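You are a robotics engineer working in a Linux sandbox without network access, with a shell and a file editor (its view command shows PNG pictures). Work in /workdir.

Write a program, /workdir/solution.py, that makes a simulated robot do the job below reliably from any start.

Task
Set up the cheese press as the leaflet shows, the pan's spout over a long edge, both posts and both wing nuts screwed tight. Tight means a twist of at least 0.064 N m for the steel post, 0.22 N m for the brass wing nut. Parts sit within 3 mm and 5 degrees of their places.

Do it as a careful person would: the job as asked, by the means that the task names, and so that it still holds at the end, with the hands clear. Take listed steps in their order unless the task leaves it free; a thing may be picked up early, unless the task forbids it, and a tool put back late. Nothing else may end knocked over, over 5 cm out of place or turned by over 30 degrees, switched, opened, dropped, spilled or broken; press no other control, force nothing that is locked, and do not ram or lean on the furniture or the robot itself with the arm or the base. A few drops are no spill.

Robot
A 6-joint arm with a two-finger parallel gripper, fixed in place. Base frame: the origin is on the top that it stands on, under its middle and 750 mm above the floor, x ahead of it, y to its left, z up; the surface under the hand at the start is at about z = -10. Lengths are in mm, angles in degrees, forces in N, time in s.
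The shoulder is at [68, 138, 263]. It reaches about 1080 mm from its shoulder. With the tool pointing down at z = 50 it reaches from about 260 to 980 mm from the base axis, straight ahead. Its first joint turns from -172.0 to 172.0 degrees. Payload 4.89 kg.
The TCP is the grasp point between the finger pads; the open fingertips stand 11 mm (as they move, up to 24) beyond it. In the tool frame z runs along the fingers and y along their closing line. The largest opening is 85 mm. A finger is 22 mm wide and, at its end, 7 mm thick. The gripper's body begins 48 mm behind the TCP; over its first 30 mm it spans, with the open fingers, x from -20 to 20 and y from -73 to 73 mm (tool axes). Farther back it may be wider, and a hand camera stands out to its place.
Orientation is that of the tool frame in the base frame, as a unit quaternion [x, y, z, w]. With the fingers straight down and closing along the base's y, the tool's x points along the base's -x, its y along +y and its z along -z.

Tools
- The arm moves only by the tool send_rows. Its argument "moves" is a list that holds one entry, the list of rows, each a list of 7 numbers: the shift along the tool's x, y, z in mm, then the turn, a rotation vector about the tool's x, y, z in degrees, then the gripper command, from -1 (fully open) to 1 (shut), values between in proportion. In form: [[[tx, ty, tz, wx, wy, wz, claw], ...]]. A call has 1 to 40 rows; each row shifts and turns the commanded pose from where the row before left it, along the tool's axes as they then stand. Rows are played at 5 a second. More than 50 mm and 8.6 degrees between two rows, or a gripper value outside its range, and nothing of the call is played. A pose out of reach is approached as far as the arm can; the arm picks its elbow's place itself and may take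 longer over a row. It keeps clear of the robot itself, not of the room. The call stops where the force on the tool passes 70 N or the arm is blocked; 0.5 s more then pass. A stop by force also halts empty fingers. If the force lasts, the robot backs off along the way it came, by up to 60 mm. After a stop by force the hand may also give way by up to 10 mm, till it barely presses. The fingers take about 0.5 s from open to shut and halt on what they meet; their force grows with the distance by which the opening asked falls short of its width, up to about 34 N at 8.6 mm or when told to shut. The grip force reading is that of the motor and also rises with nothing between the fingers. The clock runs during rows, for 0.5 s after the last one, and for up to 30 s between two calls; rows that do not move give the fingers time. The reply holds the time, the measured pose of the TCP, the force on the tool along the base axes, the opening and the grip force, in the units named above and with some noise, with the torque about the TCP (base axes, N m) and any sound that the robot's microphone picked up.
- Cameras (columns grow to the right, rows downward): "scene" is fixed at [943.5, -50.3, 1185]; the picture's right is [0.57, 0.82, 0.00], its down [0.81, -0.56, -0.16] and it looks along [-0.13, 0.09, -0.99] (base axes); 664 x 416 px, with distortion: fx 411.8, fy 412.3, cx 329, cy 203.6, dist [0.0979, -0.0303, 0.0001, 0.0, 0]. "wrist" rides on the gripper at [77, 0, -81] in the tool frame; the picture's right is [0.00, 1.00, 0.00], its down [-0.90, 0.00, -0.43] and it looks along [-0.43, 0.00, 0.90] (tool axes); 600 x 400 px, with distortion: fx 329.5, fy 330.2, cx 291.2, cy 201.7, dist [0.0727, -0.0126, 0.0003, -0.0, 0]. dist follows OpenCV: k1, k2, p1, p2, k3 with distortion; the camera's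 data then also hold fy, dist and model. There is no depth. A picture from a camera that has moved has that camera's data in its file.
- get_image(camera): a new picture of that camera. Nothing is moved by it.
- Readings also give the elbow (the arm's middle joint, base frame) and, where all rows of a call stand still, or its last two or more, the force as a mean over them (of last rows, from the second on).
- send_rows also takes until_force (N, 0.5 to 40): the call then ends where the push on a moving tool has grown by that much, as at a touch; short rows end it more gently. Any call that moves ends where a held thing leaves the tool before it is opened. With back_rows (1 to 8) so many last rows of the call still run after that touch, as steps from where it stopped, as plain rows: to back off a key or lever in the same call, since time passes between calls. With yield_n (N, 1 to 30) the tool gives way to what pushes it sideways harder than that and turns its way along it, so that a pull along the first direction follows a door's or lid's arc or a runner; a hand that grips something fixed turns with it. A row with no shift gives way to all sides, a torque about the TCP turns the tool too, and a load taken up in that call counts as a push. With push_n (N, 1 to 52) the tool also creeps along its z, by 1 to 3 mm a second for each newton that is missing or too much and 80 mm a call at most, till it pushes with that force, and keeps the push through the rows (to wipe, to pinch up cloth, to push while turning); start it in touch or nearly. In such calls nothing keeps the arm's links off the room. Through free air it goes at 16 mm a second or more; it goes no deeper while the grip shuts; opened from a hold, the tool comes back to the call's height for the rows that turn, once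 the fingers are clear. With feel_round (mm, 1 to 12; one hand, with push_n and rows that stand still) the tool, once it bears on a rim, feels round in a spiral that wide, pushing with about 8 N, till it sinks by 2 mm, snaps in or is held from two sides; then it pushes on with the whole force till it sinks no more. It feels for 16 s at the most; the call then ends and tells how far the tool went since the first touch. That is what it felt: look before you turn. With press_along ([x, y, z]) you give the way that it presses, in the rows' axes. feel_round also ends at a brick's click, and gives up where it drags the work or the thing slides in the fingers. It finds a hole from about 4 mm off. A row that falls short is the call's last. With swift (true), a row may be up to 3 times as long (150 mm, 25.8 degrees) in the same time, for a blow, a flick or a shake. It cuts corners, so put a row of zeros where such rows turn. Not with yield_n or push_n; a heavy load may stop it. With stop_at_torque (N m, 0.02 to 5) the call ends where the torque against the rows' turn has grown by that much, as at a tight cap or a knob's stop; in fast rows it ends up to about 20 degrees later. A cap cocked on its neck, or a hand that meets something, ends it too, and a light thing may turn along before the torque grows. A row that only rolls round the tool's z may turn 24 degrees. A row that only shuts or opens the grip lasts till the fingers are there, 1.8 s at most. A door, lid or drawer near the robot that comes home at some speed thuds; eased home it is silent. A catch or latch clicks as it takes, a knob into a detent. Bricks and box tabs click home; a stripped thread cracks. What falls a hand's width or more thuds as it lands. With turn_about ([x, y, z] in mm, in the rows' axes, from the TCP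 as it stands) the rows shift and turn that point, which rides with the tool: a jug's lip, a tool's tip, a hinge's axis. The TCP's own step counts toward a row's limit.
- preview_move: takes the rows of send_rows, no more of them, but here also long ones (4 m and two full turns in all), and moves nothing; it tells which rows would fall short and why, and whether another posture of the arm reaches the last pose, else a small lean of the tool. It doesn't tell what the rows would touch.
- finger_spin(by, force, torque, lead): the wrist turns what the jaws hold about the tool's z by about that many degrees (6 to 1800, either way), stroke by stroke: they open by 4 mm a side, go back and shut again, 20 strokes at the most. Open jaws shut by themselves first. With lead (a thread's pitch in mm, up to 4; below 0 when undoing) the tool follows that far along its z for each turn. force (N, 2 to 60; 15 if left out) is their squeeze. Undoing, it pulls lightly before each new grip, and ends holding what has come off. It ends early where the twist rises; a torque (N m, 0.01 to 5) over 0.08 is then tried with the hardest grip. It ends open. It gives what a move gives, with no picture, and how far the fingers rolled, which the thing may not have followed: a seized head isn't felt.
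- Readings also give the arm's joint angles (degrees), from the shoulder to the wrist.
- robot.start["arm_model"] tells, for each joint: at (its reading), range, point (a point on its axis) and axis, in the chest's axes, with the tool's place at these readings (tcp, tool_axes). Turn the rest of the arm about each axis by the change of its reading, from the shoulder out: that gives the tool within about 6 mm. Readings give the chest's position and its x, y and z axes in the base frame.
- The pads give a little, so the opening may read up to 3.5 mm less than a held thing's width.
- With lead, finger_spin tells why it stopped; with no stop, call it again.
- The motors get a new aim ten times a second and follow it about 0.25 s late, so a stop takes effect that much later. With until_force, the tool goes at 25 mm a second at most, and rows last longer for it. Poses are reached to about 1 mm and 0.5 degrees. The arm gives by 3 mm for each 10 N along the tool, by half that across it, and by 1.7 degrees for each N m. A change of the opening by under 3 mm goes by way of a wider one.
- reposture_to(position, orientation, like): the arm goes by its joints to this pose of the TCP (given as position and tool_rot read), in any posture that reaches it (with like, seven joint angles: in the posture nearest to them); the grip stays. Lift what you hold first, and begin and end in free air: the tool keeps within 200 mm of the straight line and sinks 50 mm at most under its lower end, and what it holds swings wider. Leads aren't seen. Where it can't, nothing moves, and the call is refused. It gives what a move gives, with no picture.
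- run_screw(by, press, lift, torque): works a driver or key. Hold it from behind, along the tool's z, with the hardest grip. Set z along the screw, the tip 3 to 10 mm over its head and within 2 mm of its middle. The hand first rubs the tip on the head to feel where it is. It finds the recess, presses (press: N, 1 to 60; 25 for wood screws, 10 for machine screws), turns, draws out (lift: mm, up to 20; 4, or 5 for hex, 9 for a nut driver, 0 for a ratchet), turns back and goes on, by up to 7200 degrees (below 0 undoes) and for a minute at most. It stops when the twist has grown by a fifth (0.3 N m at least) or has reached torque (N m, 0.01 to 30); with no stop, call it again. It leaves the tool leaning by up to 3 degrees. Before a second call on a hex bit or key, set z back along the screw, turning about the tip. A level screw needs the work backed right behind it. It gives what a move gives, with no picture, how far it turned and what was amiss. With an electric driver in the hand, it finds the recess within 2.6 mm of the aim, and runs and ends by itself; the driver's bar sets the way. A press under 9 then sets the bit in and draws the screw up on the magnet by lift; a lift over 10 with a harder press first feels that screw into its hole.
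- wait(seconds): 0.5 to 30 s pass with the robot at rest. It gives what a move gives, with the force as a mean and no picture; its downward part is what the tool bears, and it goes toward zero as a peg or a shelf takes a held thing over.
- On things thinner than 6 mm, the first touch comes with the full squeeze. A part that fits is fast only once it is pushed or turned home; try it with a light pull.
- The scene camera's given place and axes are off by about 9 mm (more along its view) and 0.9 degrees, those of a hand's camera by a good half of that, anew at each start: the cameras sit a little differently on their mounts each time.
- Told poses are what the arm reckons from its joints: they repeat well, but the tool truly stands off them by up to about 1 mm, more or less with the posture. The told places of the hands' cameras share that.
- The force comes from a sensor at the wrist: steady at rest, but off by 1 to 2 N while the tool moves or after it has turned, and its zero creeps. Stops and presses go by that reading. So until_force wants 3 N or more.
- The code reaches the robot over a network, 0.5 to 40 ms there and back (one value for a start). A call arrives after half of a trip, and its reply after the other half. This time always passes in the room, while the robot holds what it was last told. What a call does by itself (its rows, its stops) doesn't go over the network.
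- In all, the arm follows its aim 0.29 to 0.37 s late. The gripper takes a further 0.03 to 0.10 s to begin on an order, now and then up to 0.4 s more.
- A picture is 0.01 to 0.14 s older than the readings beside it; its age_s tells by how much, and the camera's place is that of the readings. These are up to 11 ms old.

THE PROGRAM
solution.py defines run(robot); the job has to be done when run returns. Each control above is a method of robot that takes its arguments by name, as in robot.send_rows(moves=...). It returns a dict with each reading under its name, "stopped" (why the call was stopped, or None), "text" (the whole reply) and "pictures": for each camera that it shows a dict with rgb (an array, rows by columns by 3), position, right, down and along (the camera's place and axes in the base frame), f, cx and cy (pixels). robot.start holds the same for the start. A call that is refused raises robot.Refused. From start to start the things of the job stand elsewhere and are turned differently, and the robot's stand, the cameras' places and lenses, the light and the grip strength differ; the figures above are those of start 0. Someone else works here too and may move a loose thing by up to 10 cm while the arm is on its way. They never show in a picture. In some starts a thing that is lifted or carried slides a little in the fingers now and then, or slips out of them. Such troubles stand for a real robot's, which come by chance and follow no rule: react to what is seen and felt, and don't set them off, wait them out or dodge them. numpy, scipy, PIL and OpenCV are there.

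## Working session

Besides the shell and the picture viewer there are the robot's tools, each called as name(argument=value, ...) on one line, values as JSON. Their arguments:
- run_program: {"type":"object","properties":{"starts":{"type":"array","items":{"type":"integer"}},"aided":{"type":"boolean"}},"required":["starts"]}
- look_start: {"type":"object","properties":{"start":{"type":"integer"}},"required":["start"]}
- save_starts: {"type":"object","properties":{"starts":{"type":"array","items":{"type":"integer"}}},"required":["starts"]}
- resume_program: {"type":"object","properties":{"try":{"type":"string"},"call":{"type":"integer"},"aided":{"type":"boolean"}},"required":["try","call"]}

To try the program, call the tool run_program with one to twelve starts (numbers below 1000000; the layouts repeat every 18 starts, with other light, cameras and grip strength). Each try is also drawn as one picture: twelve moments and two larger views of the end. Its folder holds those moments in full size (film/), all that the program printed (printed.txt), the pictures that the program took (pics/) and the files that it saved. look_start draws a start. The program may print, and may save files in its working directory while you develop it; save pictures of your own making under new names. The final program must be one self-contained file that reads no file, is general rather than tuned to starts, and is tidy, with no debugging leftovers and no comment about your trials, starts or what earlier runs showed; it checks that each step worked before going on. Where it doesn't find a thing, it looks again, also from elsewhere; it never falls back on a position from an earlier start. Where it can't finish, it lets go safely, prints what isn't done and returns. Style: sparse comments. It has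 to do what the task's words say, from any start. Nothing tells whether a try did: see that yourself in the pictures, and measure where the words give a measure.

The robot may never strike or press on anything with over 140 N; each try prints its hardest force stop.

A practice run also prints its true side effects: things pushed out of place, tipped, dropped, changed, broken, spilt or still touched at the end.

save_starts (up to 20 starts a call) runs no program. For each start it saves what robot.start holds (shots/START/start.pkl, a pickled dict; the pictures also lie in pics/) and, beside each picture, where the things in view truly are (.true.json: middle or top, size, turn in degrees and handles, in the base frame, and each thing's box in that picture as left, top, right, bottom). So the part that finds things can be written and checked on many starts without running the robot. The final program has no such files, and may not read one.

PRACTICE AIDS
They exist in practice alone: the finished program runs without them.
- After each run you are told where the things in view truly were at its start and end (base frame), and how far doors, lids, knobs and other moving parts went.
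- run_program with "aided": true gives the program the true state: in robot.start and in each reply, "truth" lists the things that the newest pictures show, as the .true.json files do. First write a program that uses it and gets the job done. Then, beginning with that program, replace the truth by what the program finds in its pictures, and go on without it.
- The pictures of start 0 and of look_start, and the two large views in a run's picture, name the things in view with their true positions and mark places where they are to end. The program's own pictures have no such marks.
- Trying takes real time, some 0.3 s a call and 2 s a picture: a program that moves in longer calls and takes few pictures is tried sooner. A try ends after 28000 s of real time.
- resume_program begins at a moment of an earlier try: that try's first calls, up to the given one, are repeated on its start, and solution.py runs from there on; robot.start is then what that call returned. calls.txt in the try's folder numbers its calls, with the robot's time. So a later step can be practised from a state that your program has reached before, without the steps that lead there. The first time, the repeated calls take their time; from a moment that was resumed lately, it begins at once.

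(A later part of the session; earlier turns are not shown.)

```bash
cd /workdir && cat src/e_bench.py
```

```text
# ---------------------------------------------------------------- where things are

# In the leaflet's order. period: of its looks about z; rests: heights over the table at which it may
# stand; clear: the least score of a sighting; seat, mouth: its underside over the bed when in place
# and where it can first catch; grip: the spot between the pads; low: the fingers' lowest point.
Part = namedtuple('Part', 'sides period rests clear seat mouth grip low width gape')
PARTS = {
    'post': Part((-1, 1), 0, (8, 0), 0.42, 5, 13, (0, 0, 168), 151, 9.5, 30),
    'pan': Part((0,), 360, (8, 0), 0.40, 0, 8, (0, 63.2, 14), 6.5, 4.5, 20),
    'mold': Part((0,), 0, (8, 0), 0.48, 4, 10, (0, 48.5, 63), 52, 4.2, 20),
    'follower': Part((0,), 0, (8, 0), 0.48, 46, 74, (0, 0, 25), 13, 25.8, 44),
    'pusher': Part((0,), 0, (8, 0), 0.50, 56, 80, (0, 0, 35), 22, 47.6, 66),
    'bar': Part((0,), 180, (16, 8, 0), 0.62, 101, 185, (-18, 0, 9), 1.5, 36, 50),
    'spring': Part((-1, 1), 0, (8, 0), 0.44, 117, 185, (0, 0, 19), 7, 20.2, 36),
    'yoke': Part((0,), 180, (16, 8, 0), 0.52, 149, 185, (-18, 0, 6), -4, 30, 46),
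    'washer': Part((-1, 1), 0, (15, 8, 0), 0.56, 161, 185, (0, 0, 2.5), -4.5, 25.8, 42),
    'nut': Part((-1, 1), 180, (8, 0), 0.48, 174.5, 185, (0, 0, 7), 1.5, 18.7, 36),
}
SEARCH_ORDER = 'pan', 'mold', 'follower', 'pusher', 'bar', 'yoke', 'washer', 'nut', 'post', 'spring'
BARS = 'bar', 'yoke'
# The tilts at which a part that has fallen may come to rest, other than upright.
FALLEN = {'post': (94,), 'pan': (25,), 'mold': (14,), 'follower': (20,), 'pusher': (20, 90), 'bar': (60, 90),
          'spring': (90,), 'yoke': (60, 90), 'washer': (25, 90), 'nut': (30, 60, 90, 130)}
# Other grips, for a part that has fallen: the spot, the width and, unless it is round there, the closing line.
FLANKS = {'post': [((0, 0, 62), 9.5, None), ((0, 0, 82), 9.5, None)],
          'pusher': [((0, 0, 30), 47.6, None), ((0, 0, 22), 47.6, X), ((0, 0, 22), 47.6, Y)],
          'bar': [((x, 0, 8), 16, Z) for x in (0, -45, 45)],
          'spring': [((0, 0, 17), 20.2, None), ((0, 0, 16), 31.5, Z)],
          'yoke': [((x, 0, 6), 12, Z) for x in (0, -45, 45)],
          'washer': [((0, 0, 2.5), 5, Z)],
          'nut': [((0, 0, 7), 18.7, Y), ((0, 0, 17.5), 45, X), ((17, 0, 15), 4, Y), ((-17, 0, 15), 4, Y)]}
GAZE = unit(np.array([0, -0.1, 1]))


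class Thing:
    def __init__(self, kind, pose, astray=False):
        self.kind, self.pose, self.shape, self.part = kind, pose, SHAPES[kind], PARTS.get(kind)
        self.fitted, self.astray, self.lying = False, astray, tilt(pose) > 50

    @property
    def skin(self):
        return apply(self.pose, self.shape.skin)

    @property
    def bottom(self):
        return self.skin[:, 2].min()

    @property
    def middle(self):
        return apply(self.pose, self.shape.middle)

    def near(self, other, gap=0.0):
        return norm(self.middle - other.middle) < self.shape.radius + other.shape.radius + gap

    def overlaps(self, other):
        def inside(a, b):
            local = apply(inverse(b.pose), a.middle)
            if b.part and not b.part.period:
                return norm(local[:2]) < b.shape.bounds.high[0] + 6 and -6 < local[2] < b.shape.height + 6
            return b.shape.bounds.distance(local) < 7
        return inside(self, other) or inside(other, self)


class Bench:
    """Keeps track of the things on the table and moves the hand among them."""

    def __init__(self, robot):
        self.arm = Arm(robot)
        self.kinematics = self.arm.kinematics
        self.things, self.bed, self.leaflet = [], None, None
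        self.table, self.hints = 0.0, []
        self.load, self.held = None, None

    @property
    def ceiling(self):
        """How high things may stand that have not been found."""
        tallest = max((SHAPES[kind].height for kind in self.missing()), default=0) if self.bed in self.things else 240
        return self.table + 30 + tallest

    def loose(self, kind):
        return [thing for thing in self.things if thing.kind == kind and not thing.fitted]

    def missing(self):
        return [kind for kind in SEARCH_ORDER if sum(t.kind == kind for t in self.things) < len(PARTS[kind].sides)]

    def cloud(self, *left_out):
        skins = [t.skin for t in self.things if t is not self.load and t not in left_out]
        return np.vstack([np.zeros((0, 3))] + skins)

    def neighbours(self, thing):
        return [(t.shape, t.pose) for t in self.things if t is not thing and t.part and t.near(thing, 40)]

    def go(self, goal, needed=True, ways=()):
        boxes = PALM + finger_boxes(self.arm.opening)
        if self.load:
            bounds = self.load.shape.bounds
            boxes = boxes + [Box(*zip(bounds.low - [3, 3, 14], bounds.high + 3), self.held)]
        for margin, step in [(14, 26 if self.load else 42), (7, 10)][:1 + needed]:
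            way = self.arm.route(goal, boxes, self.cloud(), self.table + BOARD, margin, ways)
            if way:
                self.arm.follow(way, step, hold=1)
                return True
        if needed:
            raise Trouble('there is no free way for the arm')
        return False

    def look(self, target, distance, yaws=None, pitch=15, bother=lambda eyes: 0):
        """A picture of the target from the free pose that comes nearest to what is asked."""
        now, ceiling, tools, costs = self.kinematics.unwound(self.arm.tool)[5], self.ceiling, [], []
        for yaw, tip, scale in product(range(0, 360, 15), range(-35, 46, 10), (1, 1.2, 1.5, 0.85)):
            tool = downward(yaw, tip)
            tool = nudged(tool, target - apply(tool @ MOUNT, GAZE * distance * scale))
            posture = self.kinematics.posture(tool)
            if posture and posture.bend > 22 and tool[2, 3] > ceiling + 30:
                askew = min(abs(wrap(yaw - wanted)) for wanted in yaws) if yaws else 0
                winding = abs(posture.azimuth - posture.roll - now)
                tools.append(tool)
                costs.append(askew / 2 + abs(tip - pitch) + winding / 15 + 70 * abs(scale - 1))
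        costs = np.add(costs, bother((np.reshape(tools, (-1, 4, 4)) @ MOUNT)[:, :3, 3]))
        cloud, boxes = self.cloud(), PALM + finger_boxes(self.arm.opening)
        free = (tools[i] for i in np.argsort(costs)
                if self.kinematics.clearance(tools[i], boxes, cloud, self.table) > 22)
        for tool in islice(free, 8):
            if self.go(tool, needed=False):
                return self.arm.wrist_view()
        raise Trouble('there is no place to look from')

    def views_of(self, targets, distance):
        for target in targets:
            with suppress(Trouble):
                yield self.look(target, distance), target

    def views_around(self, target, distance, count):
        """Pictures from different sides, with as little as may be in the way."""
        def bother(eyes):
            hidden = [sum(t.shape.hides(t.pose, eyes, target + 12 * way) for t in self.things) > 0 for way in SIDEWAYS]
            unlike = [norm(unit(eyes - target) - unit(view.eye - target)) for view in views]
            return 90 * np.mean(hidden, 0) + sum(200 * (1 - 2 * u).clip(0) for u in unlike)
        views = []
        with suppress(Trouble):
            while len(views) < count:
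                views.append(self.look(target, distance, pitch=-5, bother=bother))
        return views

    def candidates(self, view, kind, centre, span, levels, yaws=None):
        shape, period = SHAPES[kind], PARTS[kind].period
        if yaws is None or not period:
            yaws = np.arange(0, period or 1, np.clip(400 / shape.radius, 3, 15))
        stances = [[shift(z=level) @ turn(Z * yaw) for yaw in yaws] for level in levels]
        return [pose for same in stances for pose in search(view, shape, same, centre, span, 3 if span < 50 else 16)]

    def scan(self, view, centre, span, thorough=False):
        """Adds the missing parts that the picture shows."""
        for kind in self.missing():
            part, shape = PARTS[kind], SHAPES[kind]
            levels = [self.table + rest for rest in (part.rests if thorough else part.rests[:1])]
            sightings = [fit([view], shape, pose, spread=(5, 5, 0, 0, 0, 5 * bool(part.period)))
                         for pose in self.candidates(view, kind, centre, span, levels)]
            for sighting in sorted(sightings, key=lambda s: -s.score):
                thing = Thing(kind, sighting.pose)
                clear = sighting.score > part.clear + 0.04 and sighting.seen > (0.55 if kind == 'pan' else 0.75)
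                new = kind in self.missing() and not any(thing.overlaps(other) for other in self.things)
                if clear and new and (kind != 'pan' or self.aim_spout(thing, [view])):
                    self.things.append(thing)

    def aim_spout(self, pan, views):
        bearing = spout_bearing(views, pan.pose)
        if bearing is not None and abs(bearing) > 10:
            best = best_of(fit(views, pan.shape, pan.pose @ turn(Z * (bearing + extra)), spread=(2, 2, 0, 0, 0, 3))
                           for extra in (-6, -3, 0, 3, 6))
            if not pan.astray or best.score > judge(views, pan.shape, pan.pose).score - 0.03:
                pan.pose = best.pose
        return bearing is not None

    def leads(self, kind, view, centre, span):
        """Poses, at any height and tilt, in which the picture may show the part."""
        shape, part = SHAPES[kind], PARTS[kind]
        step = 90 if kind == 'pan' else np.clip(270 / shape.radius, 2.5, 15)
        count = 4 if span < 100 else 24 if len(part.sides) > 1 else 6
        for tip in (0, *FALLEN.get(kind, ())):
            yaws = np.arange(0, 360, step if tip > 45 else 30) if tip else np.arange(0, part.period or 1, step)
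            tipped = turn(X * tip) @ shift(*-shape.middle)
            rise = self.table - apply(tipped, shape.skin)[:, 2].min()
            highest = 40 if tip > 45 or kind == 'post' else 100 if tip else max(100, part.seat + 50)
            for level in rise + np.arange(BOARD, highest, np.clip(1300 / shape.radius, 18, 50)):
                if abs(level - centre[2]) < span + 5:
                    stances = [shift(z=level) @ turn(Z * yaw) @ tipped for yaw in yaws]
                    yield from search(view, shape, stances, centre, span, count)

    def weigh(self, kind, pose, views):
        """Judges a pose by the part's edges and, where these say too little, by its surface."""
        seen = judge(views, SHAPES[kind], pose, self.neighbours(Thing(kind, pose)))
        cue = np.mean([CUES[kind](view, pose) for view in views]) if kind in CUES else 0
        return seen._replace(score=seen.score * (seen.seen if kind == 'post' else 1) + 0.3 * cue)

    def resolve(self, kind, pose, views):
        """The fit with all six degrees free."""
        shape, spread = SHAPES[kind], (3, 3, 3, 4, 4, 4 * bool(PARTS[kind].period))
        others, frame = self.neighbours(Thing(kind, pose)), pose @ shift(*shape.middle)
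        return self.weigh(kind, fit(views, shape, pose, others, spread, (6, 5, 4, 3, 3, 2, 2), frame).pose, views)

    def polish(self, kind, best, views):
        """Jolts a sighting out of fits that are only nearly right."""
        middle = shift(*SHAPES[kind].middle)
        jolts = [shift(*axis * way) for axis in (X, Y, Z) for way in (-7, 7)]
        jolts += [turn(axis * angle) for axis in (X, Y) for angle in (-12, -5, 5, 12)]
        jolts += [turn(X * 180)] * int(tilt(best.pose) > 70 or kind == 'pusher')
        jolts += [turn(Z * yaw) @ turn(X * 90) for yaw in range(0, 180, 20) if kind == 'spring']
        for _ in range(4):
            starts = [best.pose @ middle @ jolt @ inverse(middle) for jolt in jolts]
            if kind == 'pan':
                starts.append(best_of(judge(views, SPOUT, best.pose @ turn(Z * spin)) for spin in range(360)).pose)
            better = self.ranked(kind, [self.resolve(kind, start, views) for start in starts
                                        if tilt(start) < 150 or kind == 'pusher'], 0)
            if not better or better[0].score < best.score + 0.01:
                break
            best = better[0]
        return best

    def has_room(self, thing):
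        """Whether the part could be there: over the table, and neither inside nor the same as something known."""
        skin, near = thing.skin, [other for other in self.things if other.near(thing)]
        sunk = sum(other.shape.holds(other.pose, skin + unit(thing.middle - skin) * 1.5) for other in near)
        known = any(np.median(KDTree(other.skin).query(skin)[0]) < thing.shape.radius / 6
                    for other in near if other.kind == thing.kind)
        return thing.bottom > self.table - 4 and np.mean(sunk > 0) < 0.2 and not known

    def ranked(self, kind, sightings, gap):
        """The sightings that can be true, best first, without those within the gap of a better one."""
        ends, kept = np.outer((0, 2), SHAPES[kind].middle), []
        for s in sorted(sightings, key=lambda s: -s.score):
            if (len(kept) < 20 and s.seen > 0.4 and self.has_room(Thing(kind, s.pose))
                    and all(norm(apply(s.pose, ends) - apply(k.pose, ends)).max() >= gap for k in kept)):
                kept.append(s)
        return kept

    def locate(self, kind, views, centre, span):
        """Sightings of a part that may lie anyhow, best first."""
        shape, found = SHAPES[kind], []
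        for view, other in permutations(views[:2], 2):
            for pose in self.leads(kind, view, centre, span):
                ray = view.eye - apply(pose, shape.middle)
                pose = best_of(judge([other], shape, nudged(pose, ray * up / ray[2])) for up in range(-24, 29, 4)).pose
                found.append(self.weigh(kind, pose, views))
        return self.ranked(kind, [self.resolve(kind, s.pose, views) for s in self.ranked(kind, found, 0)], span / 9)

    def examine(self, kind, spot):
        """Adds the part if close pictures from several sides show it near the spot."""
        shape = SHAPES[kind]
        views = self.views_around(spot, 170 + 1.3 * shape.radius, 3)
        found = [self.polish(kind, s, views) for s in self.locate(kind, views, spot, 30 + 0.4 * shape.radius)[:3]]
        for pose, score, _ in self.ranked(kind, found, 0)[:1]:
            if score > 0.42:
                self.things.append(Thing(kind, upright(pose) if tilt(pose) * shape.radius < 110 else pose, astray=True))

    def seek(self, targets):
        """Looks for missing parts that may lie anyhow: from afar for leads, then at each lead from close by."""
        examined = {kind: [] for kind in PARTS}
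        for target in targets:
            views = self.views_around(target, 380, 2) if self.missing() else []
            for kind in self.missing():
                found = self.locate(kind, views, target, 200)
                spots = [apply(s.pose, SHAPES[kind].middle) for s in found if s.score > 0.24]
                for spot in [spot for spot in spots if all(norm(spot - old) > 15 for old in examined[kind])][:3]:
                    if kind in self.missing():
                        examined[kind].append(spot)
                        self.examine(kind, spot)

    def pinpoint(self, thing, views):
        """Sharpens a loose part's pose from close pictures; forgets the part if they don't show it."""
        part, others, level = thing.part, self.neighbours(thing), thing.pose[2, 3]
        starts = [thing.pose]
        if not thing.astray:
            yaws = heading(thing.pose) + np.array([-1, 0, 1]) * 400 / thing.shape.radius
            levels = self.table + np.array(part.rests) if views[1:] else [level]
            starts += self.candidates(views[-1], thing.kind, thing.middle, 16, levels, yaws)
        turns, reaches = bool(part.period or thing.lying), (3, 3, 2, 2) if thing.astray else (7, 5, 4, 3, 3, 2, 2)
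        found = [fit(views, thing.shape, pose, others, (5, 5, 0, 0, 0, 5 * turns), reaches) for pose in starts]
        best = max(found, key=lambda s: s.score + 0.03 * np.isclose(s.pose[2, 3], level))
        alone = [fit([view], thing.shape, best.pose, others, (2, 2, 1, 0, 0, 0), (7, 5, 4, 3, 2, 2)) for view in views]
        score = max(best.score, min((s.score for s in alone if s.seen > 0.4), default=0))
        if score < (0.22 if thing.astray else part.clear - 0.1):
            self.forget(thing)
            raise Trouble('it is not where it was')
        thing.pose = best.pose
        if thing.kind == 'pan' and self.aim_spout(thing, views) and not np.allclose(thing.pose, best.pose):
            raise Trouble('its spout points another way')

    def forget(self, thing):
        self.things.remove(thing)
        below = np.array([*thing.middle[:2], self.table + 25])
        self.hints = [below, thing.middle + 30 * X] + [below + 130 * way for way in SIDEWAYS]

    def slabs(self, view, kind, yaws, centre, span):
        """Sightings of the bed or the leaflet, best first."""
        shape = SHAPES[kind]
        poses = search(view, shape, [shift(z=self.table) @ turn(Z * yaw) for yaw in yaws], centre, span, 12)
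        found = [fit([view], shape, pose, (), (15, 15, 12, 0, 0, 5), (8, 6, 5, 4, 3, 2, 2)) for pose in poses]
        found = [s._replace(score=s.score * (1 + paleness(view, shape, s.pose)) / 2) for s in found if s.seen > 0.55]
        return sorted(found, key=lambda s: -s.score)

    def find_bed(self):
        def guesses():
            for _ in range(2):
                for sighting in self.slabs(self.arm.scene_view(), 'bed', range(0, 180, 3), 600 * X, 560)[:2]:
                    yield sighting.pose[:3, 3]
            for reach, angle in product((700, 450), (0, 30, -30, 60, -60)):
                yield reach * np.array([cos(angle), sin(angle), 0])
        for view, target in self.views_of(guesses(), 450):
            for sighting in self.slabs(view, 'bed', range(0, 180, 3), target, 220)[:1]:
                if sighting.score > 0.5:
                    facing = sighting.pose[:3, 1] @ sighting.pose[:3, 3] > 0
                    return sighting.pose @ turn(Z * 180 * facing), view
        raise Trouble('the bed was not found')

    def find_leaflet(self):
        """Looks for the leaflet's stand on the robot's side of the bed, where the arm could meet it."""
        yaws = heading(self.bed.pose) + np.arange(-75, 76, 3)
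        for along in (0, 220, -220):
            with suppress(Trouble):
                target = apply(self.bed.pose, [along, 320, 130])
                views = [self.look(target, 520, [heading(self.bed.pose) + 90], 10)]
                for sighting in self.slabs(views[0], 'leaflet', yaws, target, 300)[:1]:
                    if sighting.score > 0.42:
                        ray = apply(sighting.pose, SHAPES['leaflet'].middle) - views[0].eye
                        pose = nudged(sighting.pose, ray * (self.table - sighting.pose[2, 3]) / ray[2])
                        self.leaflet = Thing('leaflet', pose)
                        self.things.append(self.leaflet)
                        return

    def measure_bed(self):
        """Finds the bed and, from pictures of it, the table's height and the hand camera's mount."""
        for _ in range(3):
            pose, view = self.find_bed()
            self.bed, self.table = Thing('bed', pose), pose[2, 3]
            if not self.leaflet:
                self.find_leaflet()
            across = heading(pose) - 90
            views = [view] + [self.look(self.bed.middle, 400, [across + yaw]) for yaw in (110, 0, -110)]
            calibrate_roughly(views)
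            pose = calibrate(views, fit(views, self.bed.shape, pose, spread=(9, 9, 9, 0, 0, 3)).pose)
            if judge(views, self.bed.shape, pose).score > 0.45:
                self.bed.pose, self.table = pose, pose[2, 3]
                self.things.append(self.bed)
                return
        raise Trouble('the bed could not be measured')

    def spots(self):
        around = [(320, -30), (-330, -30), (400, 40), (-430, -30), (250, 80), (-250, 80), (0, 130), (0, -150),
                  (600, 0), (-650, 0), (400, 280), (-400, 280)]
        return [apply(self.bed.pose, [x, y, 30]) for x, y in around]

    def survey(self, thorough=False):
        for view, target in self.views_of((spot for spot in self.spots() if self.missing()), 420):
            self.scan(view, target, 250, thorough)

    def find_missing(self):
        if self.missing():
            self.arm.grip(85)
        self.seek(self.hints)
        self.survey()
        self.survey(thorough=True)
        self.seek(self.spots())
        if self.missing():
            raise Lost('not found: ' + ', '.join(self.missing()))

    def track_bed(self, views):
        """Follows the bed, and all that is on it, if it has been moved; tells whether it has."""
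        bed, others = self.bed, self.neighbours(self.bed)
        best = fit(views, bed.shape, bed.pose, others, (1, 1, 0, 0, 0, 0.5))
        if best.seen < 0.12:
            found = [fit(views, t.shape, t.pose, self.neighbours(t), [1] * 6) for t in self.things if t.fitted]
            if max((s.score for s in found if s.seen > 0.1), default=1) > 0.33:
                return False
            raise Trouble('the press is not where it was')
        if best.score < 0.45:
            stances = [shift(z=self.table) @ turn(Z * (heading(bed.pose) + yaw)) for yaw in range(-45, 46, 3)]
            found = [fit(views, bed.shape, pose, others, (5, 5, 0, 0, 0, 3))
                     for pose in search(views[-1], bed.shape, stances, bed.middle, 130, 8)]
            best = best_of([best] + [s for s in found if s.score > best.score + 0.15 and s.seen > 0.2])
        if best.score < 0.25:
            raise Trouble('the bed is not where it was')
        corners = bed.shape.bounds.corners
        if norm(apply(best.pose, corners) - apply(bed.pose, corners)).max() < 1.3:
            return False
        self.move_press(best.pose)
        return True

    def move_press(self, pose):
        change = pose @ inverse(self.bed.pose)
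        for thing in self.things:
            if thing.fitted or thing is self.bed:
                thing.pose = change @ thing.pose

    def track_load(self, view, trust):
        """Measures how the held part sits between the fingers, where it can slide and tip."""
        kind, shape, tool = self.load.kind, self.load.shape, view.carrier
        pivot = tool @ shift(*apply(self.held, self.load.part.grip))
        local = inverse(pivot) @ tool @ self.held

        def tried(slide, tip, spread, reaches):
            start = nudged(pivot, -Z * slide) @ turn(Y * tip) @ local
            pose = fit([view], shape, start, (), spread, reaches, pivot).pose
            seen = judge([view], shape, pose, (), 0.2 if kind == 'post' else 1)
            return seen._replace(score=seen.score - min(0.1, 0.015 * norm(rotation_between(tool @ self.held, pose))))
        best = tried(0, 0, (0.2, 0.3, 0.2, 0.3, 0.1, 0.2), (4, 3, 2, 2))
        tips = range(-24, 25, 4) if kind in BARS else (0, -2, 2, -5, 5) if kind == 'post' else (0, -7, 7, -14, 14)
        slid = best_of(tried(slide, tip, (0.3, 0.3, 1, 0.3, 0.6 if tip else 0.1, 0.2), (8, 6, 4, 3, 2, 2))
                       for slide, tip in product(np.arange(-3, min(shape.height, 36), 2.5), tips))
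        if slid.score > best.score + trust:
            best = slid
        if best.score < 0.2:
            raise Trouble('it is not held as expected')
        self.load.pose, self.held = best.pose, inverse(tool) @ best.pose
```

```bash
cd /workdir; cat tq.py; cat build.sh; ls dev; ls runs | tail -40
```

```text
import sys
for r in sys.argv[1:]:
    print(r); k=0; out=''
    for l in open(f'runs/{r}/log.txt'):
        w=l.split()
        if len(w)>3 and 'seconds=0.5' in l:
            k+=1
            if k%2: out+=('\n  idle ' if 'idle' in w[2] else '')+'%s/%d '%(w[w.index('tz')+1],float(w[w.index('j6')+1]))
        elif len(w)>2 and w[1] in('wrench_foot','gauge_nut'): out+=' '.join(w[1:4])+' '
    print(out)
#!/bin/bash
# usage: build.sh [dev tail]
cd /workdir; cat src/*.py > m.py; cp m.py solution.py; for f in "$@"; do cat dev/$f.py >> solution.py; done; python3 -c "import solution"
alldrop.py
body.py
dropper.py
dropper0.py
full.py
gather.py
keep.py
log.py
mix.py
postdrop.py
resume.py
tipper.py
023_start63
023_start64
023_start66
024_start72
024_start73
024_start74
024_start75
024_start76
024_start79
024_start80
024_start81
024_start82
024_start84
024_start85
024_start88
025_start132
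025_start133
025_start134
025_start135
025_start136
025_start137
025_start138
025_start139
025_start140
025_start141
025_start142
025_start143
026_start85
027_start100
027_start101
027_start137
027_start143
027_start90
027_start91
027_start92
027_start93
027_start94
027_start97
027_start98
027_start99
```

```bash
cd /workdir && cat src/c_arm.py; cat t.py; cat t9.py; cat pl.py
```

```text
# ---------------------------------------------------------------- reach and clearance

Posture = namedtuple('Posture', 'azimuth bend roll links')
ROLL_RANGE = 170.0


class Kinematics:
    """The arm in its elbow-up posture, with its links as capsules."""

    def __init__(self, start):
        model = start['arm_model']
        points = np.array(model['point']) + start['chest position']
        side = np.array(model['axis'][1])
        flat = points - np.outer(points @ side, side)
        self.origin = points[0]
        self.offsets = (points[[1, 4, 5]] - points[0]) @ side
        self.upper, self.fore = norm(flat[3] - flat[1]), norm(flat[4] - flat[3])
        self.wrist = abs((points[6] - points[5]) @ model['axis'][5])
        self.hand = (np.add(model['tcp'], start['chest position']) - points[5]) @ model['axis'][6]

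    def shoulder(self, azimuth):
        return self.origin, self.origin + (self.offsets[0] + 20) * np.array([-sin(azimuth), cos(azimuth), 0]), 60

    def posture(self, tool):
        knuckle = tool[:3, 3] - self.hand * tool[:3, 2] - self.origin
        radial = knuckle[:2] @ knuckle[:2] - self.offsets[2] ** 2
        if radial < 200 ** 2:
            return None
        azimuth = atan(knuckle[1], knuckle[0]) - atan(self.offsets[2], np.sqrt(radial))
        out, side = np.array([[cos(azimuth), sin(azimuth), 0], [-sin(azimuth), cos(azimuth), 0]])
        if abs(side @ tool[:3, 2]) > sin(65):
            return None
        wrist = knuckle - self.offsets[2] * side - self.wrist * unit(Z * (out @ tool[:3, 2]) - out * tool[2, 2])
        fold = (wrist @ wrist - self.upper ** 2 - self.fore ** 2) / (2 * self.upper * self.fore)
        if not cos(156) < fold < cos(12):
            return None
        bend = np.degrees(np.arccos(fold))
        rise = atan(wrist[2], wrist @ out) + atan(self.fore * sin(bend), self.upper + self.fore * cos(bend))
        elbow = self.upper * (out * cos(rise) + Z * sin(rise))
        a, b, c = np.outer(self.offsets, side)
        links = [(a, elbow + a, 50), (elbow + 25 * side, elbow + a + 10 * side, 55),
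                 (elbow + b, wrist + b, 41), (wrist, wrist + 2 * b, 61), (wrist - 15 * side, wrist + c, 40),
                 (wrist + c, knuckle, 42), (knuckle - 20 * tool[:3, 2], knuckle + 90 * tool[:3, 2], 40)]
        roll = atan(side @ tool[:3, 0], side @ tool[:3, 1])
        links = [(p + self.origin, q + self.origin, r) for p, q, r in links]
        return Posture(azimuth, bend, roll, [(*self.shoulder(azimuth)[:2], 55)] + links)

    def clearance(self, tool, boxes, cloud, floor):
        """The least gap that arm and hand leave to the cloud; far below zero if out of reach."""
        posture = self.posture(tool)
        if posture is None or abs(posture.roll) > ROLL_RANGE:
            return -999.0
        gap = lowest(tool, PALM) - floor
        if not len(cloud):
            return gap
        top = cloud[:, 2].max()
        for p, q, radius in posture.links:
            low = min(p[2], q[2]) - radius
            gap = min(gap, low - floor)
            if low - 40 < top:
                near = cloud[cloud[:, 2] > low - 40] - p
                along = (near @ (q - p) / ((q - p) @ (q - p))).clip(0, 1)
                gap = min(gap, norm(near - along[:, None] * (q - p)).min() - radius)
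        local = (cloud - tool[:3, 3]) @ tool[:3, :3]
        corners = np.vstack([box.corners for box in boxes])
        local = local[((local > corners.min(0) - 30) & (local < corners.max(0) + 30)).all(1)]
        return min([gap, 30.0] + [box.distance(local).min() for box in boxes if len(local)])

    def unwound(self, tool):
        """The tool's lean as a rotation vector, and its yaw as the last joint has to wind it."""
        bow = swing(-Z, tool[:3, 2])
        yaw = heading(turn(-bow) @ tool) + 180
        posture = self.posture(tool)
        about = posture.azimuth - posture.roll if posture else 0.0
        return np.array([*tool[:3, 3], *bow[:2], about + wrap(yaw - about)])

    def between(self, start, end, step, angle, ease=False):
        a, b = self.unwound(start), self.unwound(end)
        count = int(np.ceil(max(norm(b[:3] - a[:3]) / step, (norm(b[3:5] - a[3:5]) + abs(b[5] - a[5])) / angle, 0.1)))
        pace = np.ones(count)
        if ease and count > 1:
            pace = np.array([0.3, 0.7, *pace[2:], 0.7, 0.3])
        states = a + np.cumsum(pace)[:, None] / pace.sum() * (b - a)
        return [shift(*s[:3]) @ turn([s[3], s[4], 0]) @ downward(s[5]) for s in states]
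from off import *
import json
LEAF={6:(365,28,93),10:(384,-143,104),11:(311,305,30),12:(363,321,51)}
class R:
    def preview_move(self, moves): assert len(moves[0])<=40; return dict(text='ok')
for s in map(int,sys.argv[1:]):
    r=R(); r.start=pickle.load(open(f'shots/{s}/start.pkl','rb'))
    T=truth(json.load(open(f'shots/{s}/pics/000_scene.true.json'))['things'])
    j=Job(r); j.things=[Thing(k,P) for k,P in T]; j.bed=j.loose('bed')[0]; j.table=j.bed.pose[2,3]
    if s in LEAF: j.things.append(Thing('leaflet',shift(*LEAF[s][:2],j.table)@turn(Z*LEAF[s][2])))
    j.leaflet=j.loose('leaflet')[0]; j.rib_heading=heading(j.loose('bar')[0].pose)
    t=time.time();g=j.free_place_for_leaflet();print(s,'leaflet',(g-j.leaflet.pose)[:2,3],round(heading(g)-heading(j.leaflet.pose)),round(time.time()-t),end=' ');j.leaflet.pose=g
    for k,p in PARTS.items():
        for side in p.sides:
            try: th,(_,h,_)=j.choose(k,side)
            except Trouble: print(k,'FAIL',end=' ');continue
            tool=th.pose@h; po=j.kinematics.posture(tool); gap=j.kinematics.clearance(tool,PALM,j.cloud(th),j.table+8)
            c,sp=j.best_spin(k,side,inverse(h),j.cloud(th))
            if lean(tool)>1 or gap<24 or c>8: print('%s[l%d b%d r%d g%d c%d]'%(k,round(lean(tool)),po.bend,po.roll,gap,c),end=' ')
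            th.pose=j.seat(k,side)@shift(z=-5*(k=='post'))@turn(Z*sp);th.fitted=True;j.fitted[k,side]=th
    print(round(time.time()-t),flush=True)
from off import *
import json
LEAF={6:(365,28,93),10:(384,-143,104),11:(311,305,30),12:(363,321,51)}
class R:
    def preview_move(self, moves): assert len(moves[0])<=40; return dict(text='ok')
for s in map(int,sys.argv[1:]):
    r=R(); r.start=pickle.load(open(f'shots/{s}/start.pkl','rb'))
    T=truth(json.load(open(f'shots/{s}/pics/000_scene.true.json'))['things'])
    j=Job(r); j.things=[Thing(k,P) for k,P in T]; j.bed=j.loose('bed')[0]; j.table=j.bed.pose[2,3]
    if s in LEAF: j.things.append(Thing('leaflet',shift(*LEAF[s][:2],j.table)@turn(Z*LEAF[s][2])))
    j.leaflet=j.loose('leaflet')[0]; j.rib_heading=heading(j.loose('bar')[0].pose)
    print(s,end=' '); tm=0; j.leaflet.pose=j.free_place_for_leaflet()
    for k,p in PARTS.items():
        for side in p.sides:
            th,(_,h,_)=j.choose(k,side)
            tool=nudged(th.pose@h,Z*30); j.load=th; j.held=inverse(h)
            j.arm.reply=dict(position=tool[:3,3],tool_rot=Rotation.from_matrix(tool[:3,:3]).as_quat(),opening=p.width)
            c,sp=j.best_spin(k,side,inverse(h),j.cloud(th))
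            goal=nudged(j.seat(k,side)@turn(Z*sp)@h,Z*(p.mouth-p.seat+30)); ways=list(j.low_ways(goal))
            got=[]; j.arm.follow=lambda w,*a,**kw: got.append(w)
            t=time.time(); j.go(goal,ways=ways); tm=max(tm,time.time()-t)
            i=[n for n,w in enumerate(ways) if w is got[0]]
            rows=sum(len(j.kinematics.between(a,b,26,8,True)) for a,b in zip([tool,*got[0]],got[0]))
            print('%s:%s/%d'%(k[:3],i[0] if i else '-',rows),end=' ')
            j.load=None; th.pose=j.seat(k,side)@shift(z=-5*(k=='post'))@turn(Z*sp);th.fitted=True;j.fitted[k,side]=th
    print(round(tm,1),flush=True)
from ex import *
def at(j,tool,o): j.arm.reply=dict(position=tool[:3,3],tool_rot=Rotation.from_matrix(tool[:3,:3]).as_quat(),opening=o)
for a in sys.argv[1:]:
    run,n,k,side=a.split(':'); side=int(side); j,vs=job_at(run,int(n)); s=exam(j,vs,k); j.rib_heading=0
    j.things=[t for t in j.things if t.fitted or t.kind!=k]
    th=Thing(k,s.pose,astray=True); j.things.append(th); print(a,round(s.score,2),round(tilt(s.pose)))
    for rep in range(2):
        t=time.time()
        try: th,g=j.choose(k,side)
        except Trouble as e: print('  ',e); break
        tool=th.pose@g.hold; print('   grip cost %.0f w %s spot %s lean %.0f in %.0f %.0fs'%(g.cost,g.part.width,g.part.grip,lean(tool),lean(g.hold),time.time()-t))
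        j.load,j.held,th.part,j.origin=th,inverse(g.hold),g.part,th.pose
        at(j,nudged(tool,Z*max(30,j.hemmed_in(th.pose)+20)),g.part.width)
        c=j.best_spin(k,side,j.held,j.cloud())
        if c[0]<np.inf: print('   fits',c); break
        t=time.time(); P=j.better_place(side); j.arm.follow=lambda w,*a,**kw: None
        print('   place',apply(inverse(j.bed.pose)@P,th.shape.middle),'tilt %.0f lean %.0f %.0fs'%(tilt(P),lean(P@g.hold),time.time()-t),'fingers low %.1f'%(lowest(P@g.hold,finger_boxes(g.part.width))-j.table),j.go(nudged(P@g.hold,Z*30)))
        j.things.remove(th); j.load=None
        if k in ('washer',*BARS): break
        j.things.append(Thing(k,P,astray=True))
```

```bash
cd /workdir && python3 tq.py 027_start101 027_start143 027_start137 027_start90 027_start91 024_start72 024_start73 024_start75 2>&1 | cut -c1-260
```

```text
027_start101

  idle 0.01/16 -0.01/16 0.01/18 0.03/19 0.05/20 0.1/22 0.08/24 0.12/25 0.04/28 0.11/30 0.25/33 wrench_foot True cpu 
  idle 0.05/0 0.05/0 0.07/1 0.12/2 0.05/4 0.05/5 0.21/6 wrench_foot True cpu 
027_start143

  idle -0.02/3 0.04/3 0.15/5 wrench_foot True cpu 
  idle 0.0/2 0.01/2 0.06/3 0.07/5 0.06/5 0.04/7 -0.01/9 0.08/10 0.04/13 0.07/14 0.07/17 0.13/19 wrench_foot True cpu gauge_nut -1 0.4 gauge_nut 1 0.6 
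  idle -0.01/-101 0.17/-8 0.04/-8 0.04/-7 0.06/-6 0.02/-5 0.04/-4 0.05/-3 0.19/79 0.05/79 
  idle 0.03/-132 0.07/-42 0.03/-42 0.01/-41 0.07/-40 0.07/-39 0.06/-38 0.03/-37 0.24/7 0.21/7 0.33/8 0.31/8 0.41/8 
  idle 0.02/-54 0.09/13 0.08/14 0.06/15 0.09/15 0.05/16 0.07/17 0.06/18 0.11/117 0.03/118 0.07/119 0.12/119 0.16/120 0.17/121 0.15/121 0.21/124 0.23/124 
  idle 0.01/-90 0.18/-57 0.19/-56 0.29/-56 0.28/-56 0.36/-56 
  idle 0.0/-24 0.18/8 0.23/8 0.32/8 gauge_nut 1 -0.4 gauge_nut -1 -0.2 
027_start137

  idle 0.04/16 0.11/16 0.16/18 0.28/19 wrench_foot True cpu 
  idle -0.01/0 0.14/0 wrench_foot True cpu gauge_nut -1 0.4 gauge_nut 1 0.4 
  idle 0.0/-60 0.09/119 0.08/120 
  idle -0.01/-91 0.12/-10 0.22/-10 0.36/-10 
  idle 0.0/-60 0.19/110 0.36/111 
  idle 0.0/-43 0.16/-9 0.34/-9 gauge_nut 1 -0.4 gauge_nut -1 -0.2 
027_start90

027_start91

024_start72

  idle 0.02/7 0.08/7 0.1/9 0.03/10 0.03/11 -0.01/13 0.09/14 0.14/16 wrench_foot True cpu 
  idle 0.03/-7 0.0/-6 0.08/-5 0.11/-4 wrench_foot True cpu 
024_start73

024_start75

  idle 0.02/24 0.12/24 0.24/25 wrench_foot True cpu 
  idle 0.08/9 0.23/9 wrench_foot True cpu 
```

```bash
cd /workdir && grep -n "wrench_foot\|holds_twist" runs/027_start101/log.txt | cut -c1-230 | tail -50
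```

```text
90:83 191.3 _capped<twist<holds_twist seconds=0.5 [586.0 -9.2 55.8] F [-0.54 0.82 2.97] tz 0.0 o 19.6 j6 18.1 
91:84 192.2 _capped<probe<holds_twist until_force=10 [586.1 -9.2 55.8] F [-2.0 1.5 3.2] tz 0.05 o 19.6 j6 19.0 
92:85 193.2 _capped<twist<holds_twist seconds=0.5 [586.2 -9.2 55.8] F [-1.92 1.52 3.22] tz 0.03 o 19.6 j6 19.0 
93:86 194.2 _capped<twist<holds_twist seconds=0.5 [586.2 -9.2 55.8] F [-1.83 1.46 3.3] tz 0.03 o 19.6 j6 19.1 
94:87 195.1 _capped<probe<holds_twist until_force=10 [586.4 -9.1 55.8] F [-1.4 2.0 2.9] tz 0.04 o 19.6 j6 20.6 
95:88 196.1 _capped<twist<holds_twist seconds=0.5 [586.4 -9.1 55.8] F [-1.3 1.72 2.91] tz 0.05 o 19.6 j6 20.6 
96:89 197.1 _capped<twist<holds_twist seconds=0.5 [586.4 -9.1 55.8] F [-1.27 1.75 2.87] tz 0.03 o 19.6 j6 20.6 
97:90 198.0 _capped<probe<holds_twist until_force=10 [586.3 -8.9 55.8] F [-0.8 0.9 3.2] tz 0.11 o 19.6 j6 22.2 
98:91 199.0 _capped<twist<holds_twist seconds=0.5 [586.3 -8.9 55.8] F [-0.72 0.81 3.06] tz 0.1 o 19.6 j6 22.2 
99:92 200.1 _capped<twist<holds_twist seconds=0.5 [586.3 -8.9 55.8] F [-0.79 0.85 3.08] tz 0.12 o 19.6 j6 22.2 
100:93 200.9 _capped<probe<holds_twist until_force=10 [586.5 -8.8 55.9] F [-1.7 0.8 4.9] tz 0.17 o 19.6 j6 23.8 
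101:94 202.0 _capped<twist<holds_twist seconds=0.5 [586.5 -8.8 55.9] F [-1.32 1.31 4.55] tz 0.08 o 19.6 j6 24.1 
102:95 203.0 _capped<twist<holds_twist seconds=0.5 [586.5 -8.8 55.9] F [-1.18 1.44 4.51] tz 0.04 o 19.6 j6 24.1 
103:96 203.9 _capped<probe<holds_twist until_force=10 [586.6 -8.6 55.9] F [-2.5 1.4 3.2] tz 0.16 o 19.6 j6 25.7 
104:97 204.9 _capped<twist<holds_twist seconds=0.5 [586.6 -8.6 55.9] F [-2.44 1.33 3.25] tz 0.12 o 19.6 j6 25.7 
105:98 205.9 _capped<twist<holds_twist seconds=0.5 [586.6 -8.6 55.9] F [-2.37 1.3 3.16] tz 0.11 o 19.6 j6 25.8 
106:99 207.0 _capped<probe<holds_twist until_force=10 [586.8 -8.5 55.9] F [-2.3 2.6 3.4] tz 0.07 o 19.6 j6 28.1 
107:100 208.0 _capped<twist<holds_twist seconds=0.5 [586.8 -8.5 55.9] F [-2.1 2.65 3.37] tz 0.04 o 19.6 j6 28.1 
108:101 209.0 _capped<twist<holds_twist seconds=0.5 [586.8 -8.5 55.9] F [-1.97 2.64 3.28] tz 0.07 o 19.6 j6 28.1 
109:102 210.1 _capped<probe<holds_twist until_force=10 [586.7 -8.3 55.8] F [-1.7 2.0 4.6] tz 0.13 o 19.6 j6 30.3 
110:103 211.1 _capped<twist<holds_twist seconds=0.5 [586.7 -8.3 55.8] F [-1.84 1.86 4.68] tz 0.11 o 19.6 j6 30.4 
111:104 212.1 _capped<twist<holds_twist seconds=0.5 [586.8 -8.3 55.8] F [-1.88 1.97 4.89] tz 0.11 o 19.6 j6 30.4 
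112:105 213.2 _capped<probe<holds_twist until_force=10 [587.0 -8.2 55.8] F [-3.9 -1.4 4.5] tz 0.26 o 19.6 j6 33.0 
113:106 214.2 _capped<twist<holds_twist seconds=0.5 [587.0 -8.2 55.8] F [-3.89 -1.3 4.52] tz 0.25 o 19.6 j6 33.0 
114:107 215.3 _capped<twist<holds_twist seconds=0.5 [587.0 -8.2 55.8] F [-3.87 -1.24 4.69] tz 0.23 o 19.6 j6 33.1 
115:108 216.8 _capped<grip<holds_twist [587.0 -8.1 55.7] F [-0.01 -0.25 0.28] tz -0.02 o 39.9 j6 33.0 
116:  ## wrench_foot True cpu 48
177:161 315.6 _capped<grip<wrench_foot [720.1 126.3 195.9] F [-1.8 -1.08 2.22] tz 0.01 o 39.5 j6 118.2 
180:165 331.8 _capped<probe<wrench_foot until_force=7 [711.4 127.8 55.2] F [-0.5 -0.1 0.1] tz 0.01 o 39.5 j6 -0.4 
186:171 337.6 _capped<grip<holds_twist [712.9 127.0 56.3] F [-0.55 0.39 0.55] tz 0.11 o 19.6 j6 -0.4 
187:172 338.5 _capped<probe<holds_twist until_force=10 [712.7 127.1 56.3] F [-1.0 0.8 -0.2] tz 0.06 o 19.6 j6 0.3 
188:173 339.5 _capped<twist<holds_twist seconds=0.5 [712.7 127.1 56.3] F [-0.83 0.5 -0.28] tz 0.05 o 19.6 j6 0.3 
189:174 340.5 _capped<twist<holds_twist seconds=0.5 [712.7 127.1 56.3] F [-0.71 0.19 -0.36] tz 0.03 o 19.6 j6 0.3 
190:175 341.4 _capped<probe<holds_twist until_force=10 [712.6 127.3 56.2] F [-0.2 0.1 0.5] tz 0.06 o 19.6 j6 1.2 
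191:176 342.4 _capped<twist<holds_twist seconds=0.5 [712.6 127.3 56.2] F [-0.43 -0.06 0.66] tz 0.07 o 19.6 j6 1.2 
192:177 343.4 _capped<twist<holds_twist seconds=0.5 [712.6 127.3 56.2] F [-0.39 -0.06 0.7] tz 0.07 o 19.6 j6 1.2 
193:178 344.3 _capped<probe<holds_twist until_force=10 [712.4 127.5 56.2] F [-2.1 1.0 -0.4] tz 0.14 o 19.6 j6 2.5 
194:179 345.4 _capped<twist<holds_twist seconds=0.5 [712.4 127.5 56.2] F [-2.26 0.94 -0.3] tz 0.12 o 19.6 j6 2.6 
195:180 346.4 _capped<twist<holds_twist seconds=0.5 [712.4 127.5 56.2] F [-2.24 0.92 -0.27] tz 0.12 o 19.6 j6 2.6 
196:181 347.3 _capped<probe<holds_twist until_force=10 [712.6 127.7 56.2] F [-4.7 0.5 0.2] tz 0.06 o 19.6 j6 4.1 
197:182 348.3 _capped<twist<holds_twist seconds=0.5 [712.6 127.7 56.2] F [-4.74 0.43 -0.01] tz 0.05 o 19.6 j6 4.1 
198:183 349.3 _capped<twist<holds_twist seconds=0.5 [712.7 127.7 56.2] F [-4.7 0.53 -0.02] tz 0.05 o 19.6 j6 4.2 
199:184 350.2 _capped<probe<holds_twist until_force=10 [712.8 127.8 56.2] F [-5.0 0.8 0.7] tz 0.06 o 19.6 j6 5.0 
200:185 351.2 _capped<twist<holds_twist seconds=0.5 [712.8 127.8 56.2] F [-4.77 0.8 0.65] tz 0.05 o 19.6 j6 5.1 
201:186 352.2 _capped<twist<holds_twist seconds=0.5 [712.8 127.8 56.2] F [-4.81 0.7 0.64] tz 0.05 o 19.6 j6 5.1 
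202:187 353.1 _capped<probe<holds_twist until_force=10 [712.9 128.1 56.2] F [-6.7 1.9 1.1] tz 0.21 o 19.6 j6 6.3 
203:188 354.1 _capped<twist<holds_twist seconds=0.5 [712.9 128.0 56.2] F [-6.61 1.78 1.53] tz 0.21 o 19.6 j6 6.4 
204:189 355.1 _capped<twist<holds_twist seconds=0.5 [712.9 128.0 56.2] F [-6.6 1.82 1.47] tz 0.22 o 19.6 j6 6.4 
205:190 356.6 _capped<grip<holds_twist [712.9 128.1 56.1] F [-0.28 -0.92 0.48] tz 0.11 o 39.9 j6 6.3 
206:  ## wrench_foot True cpu 52
```

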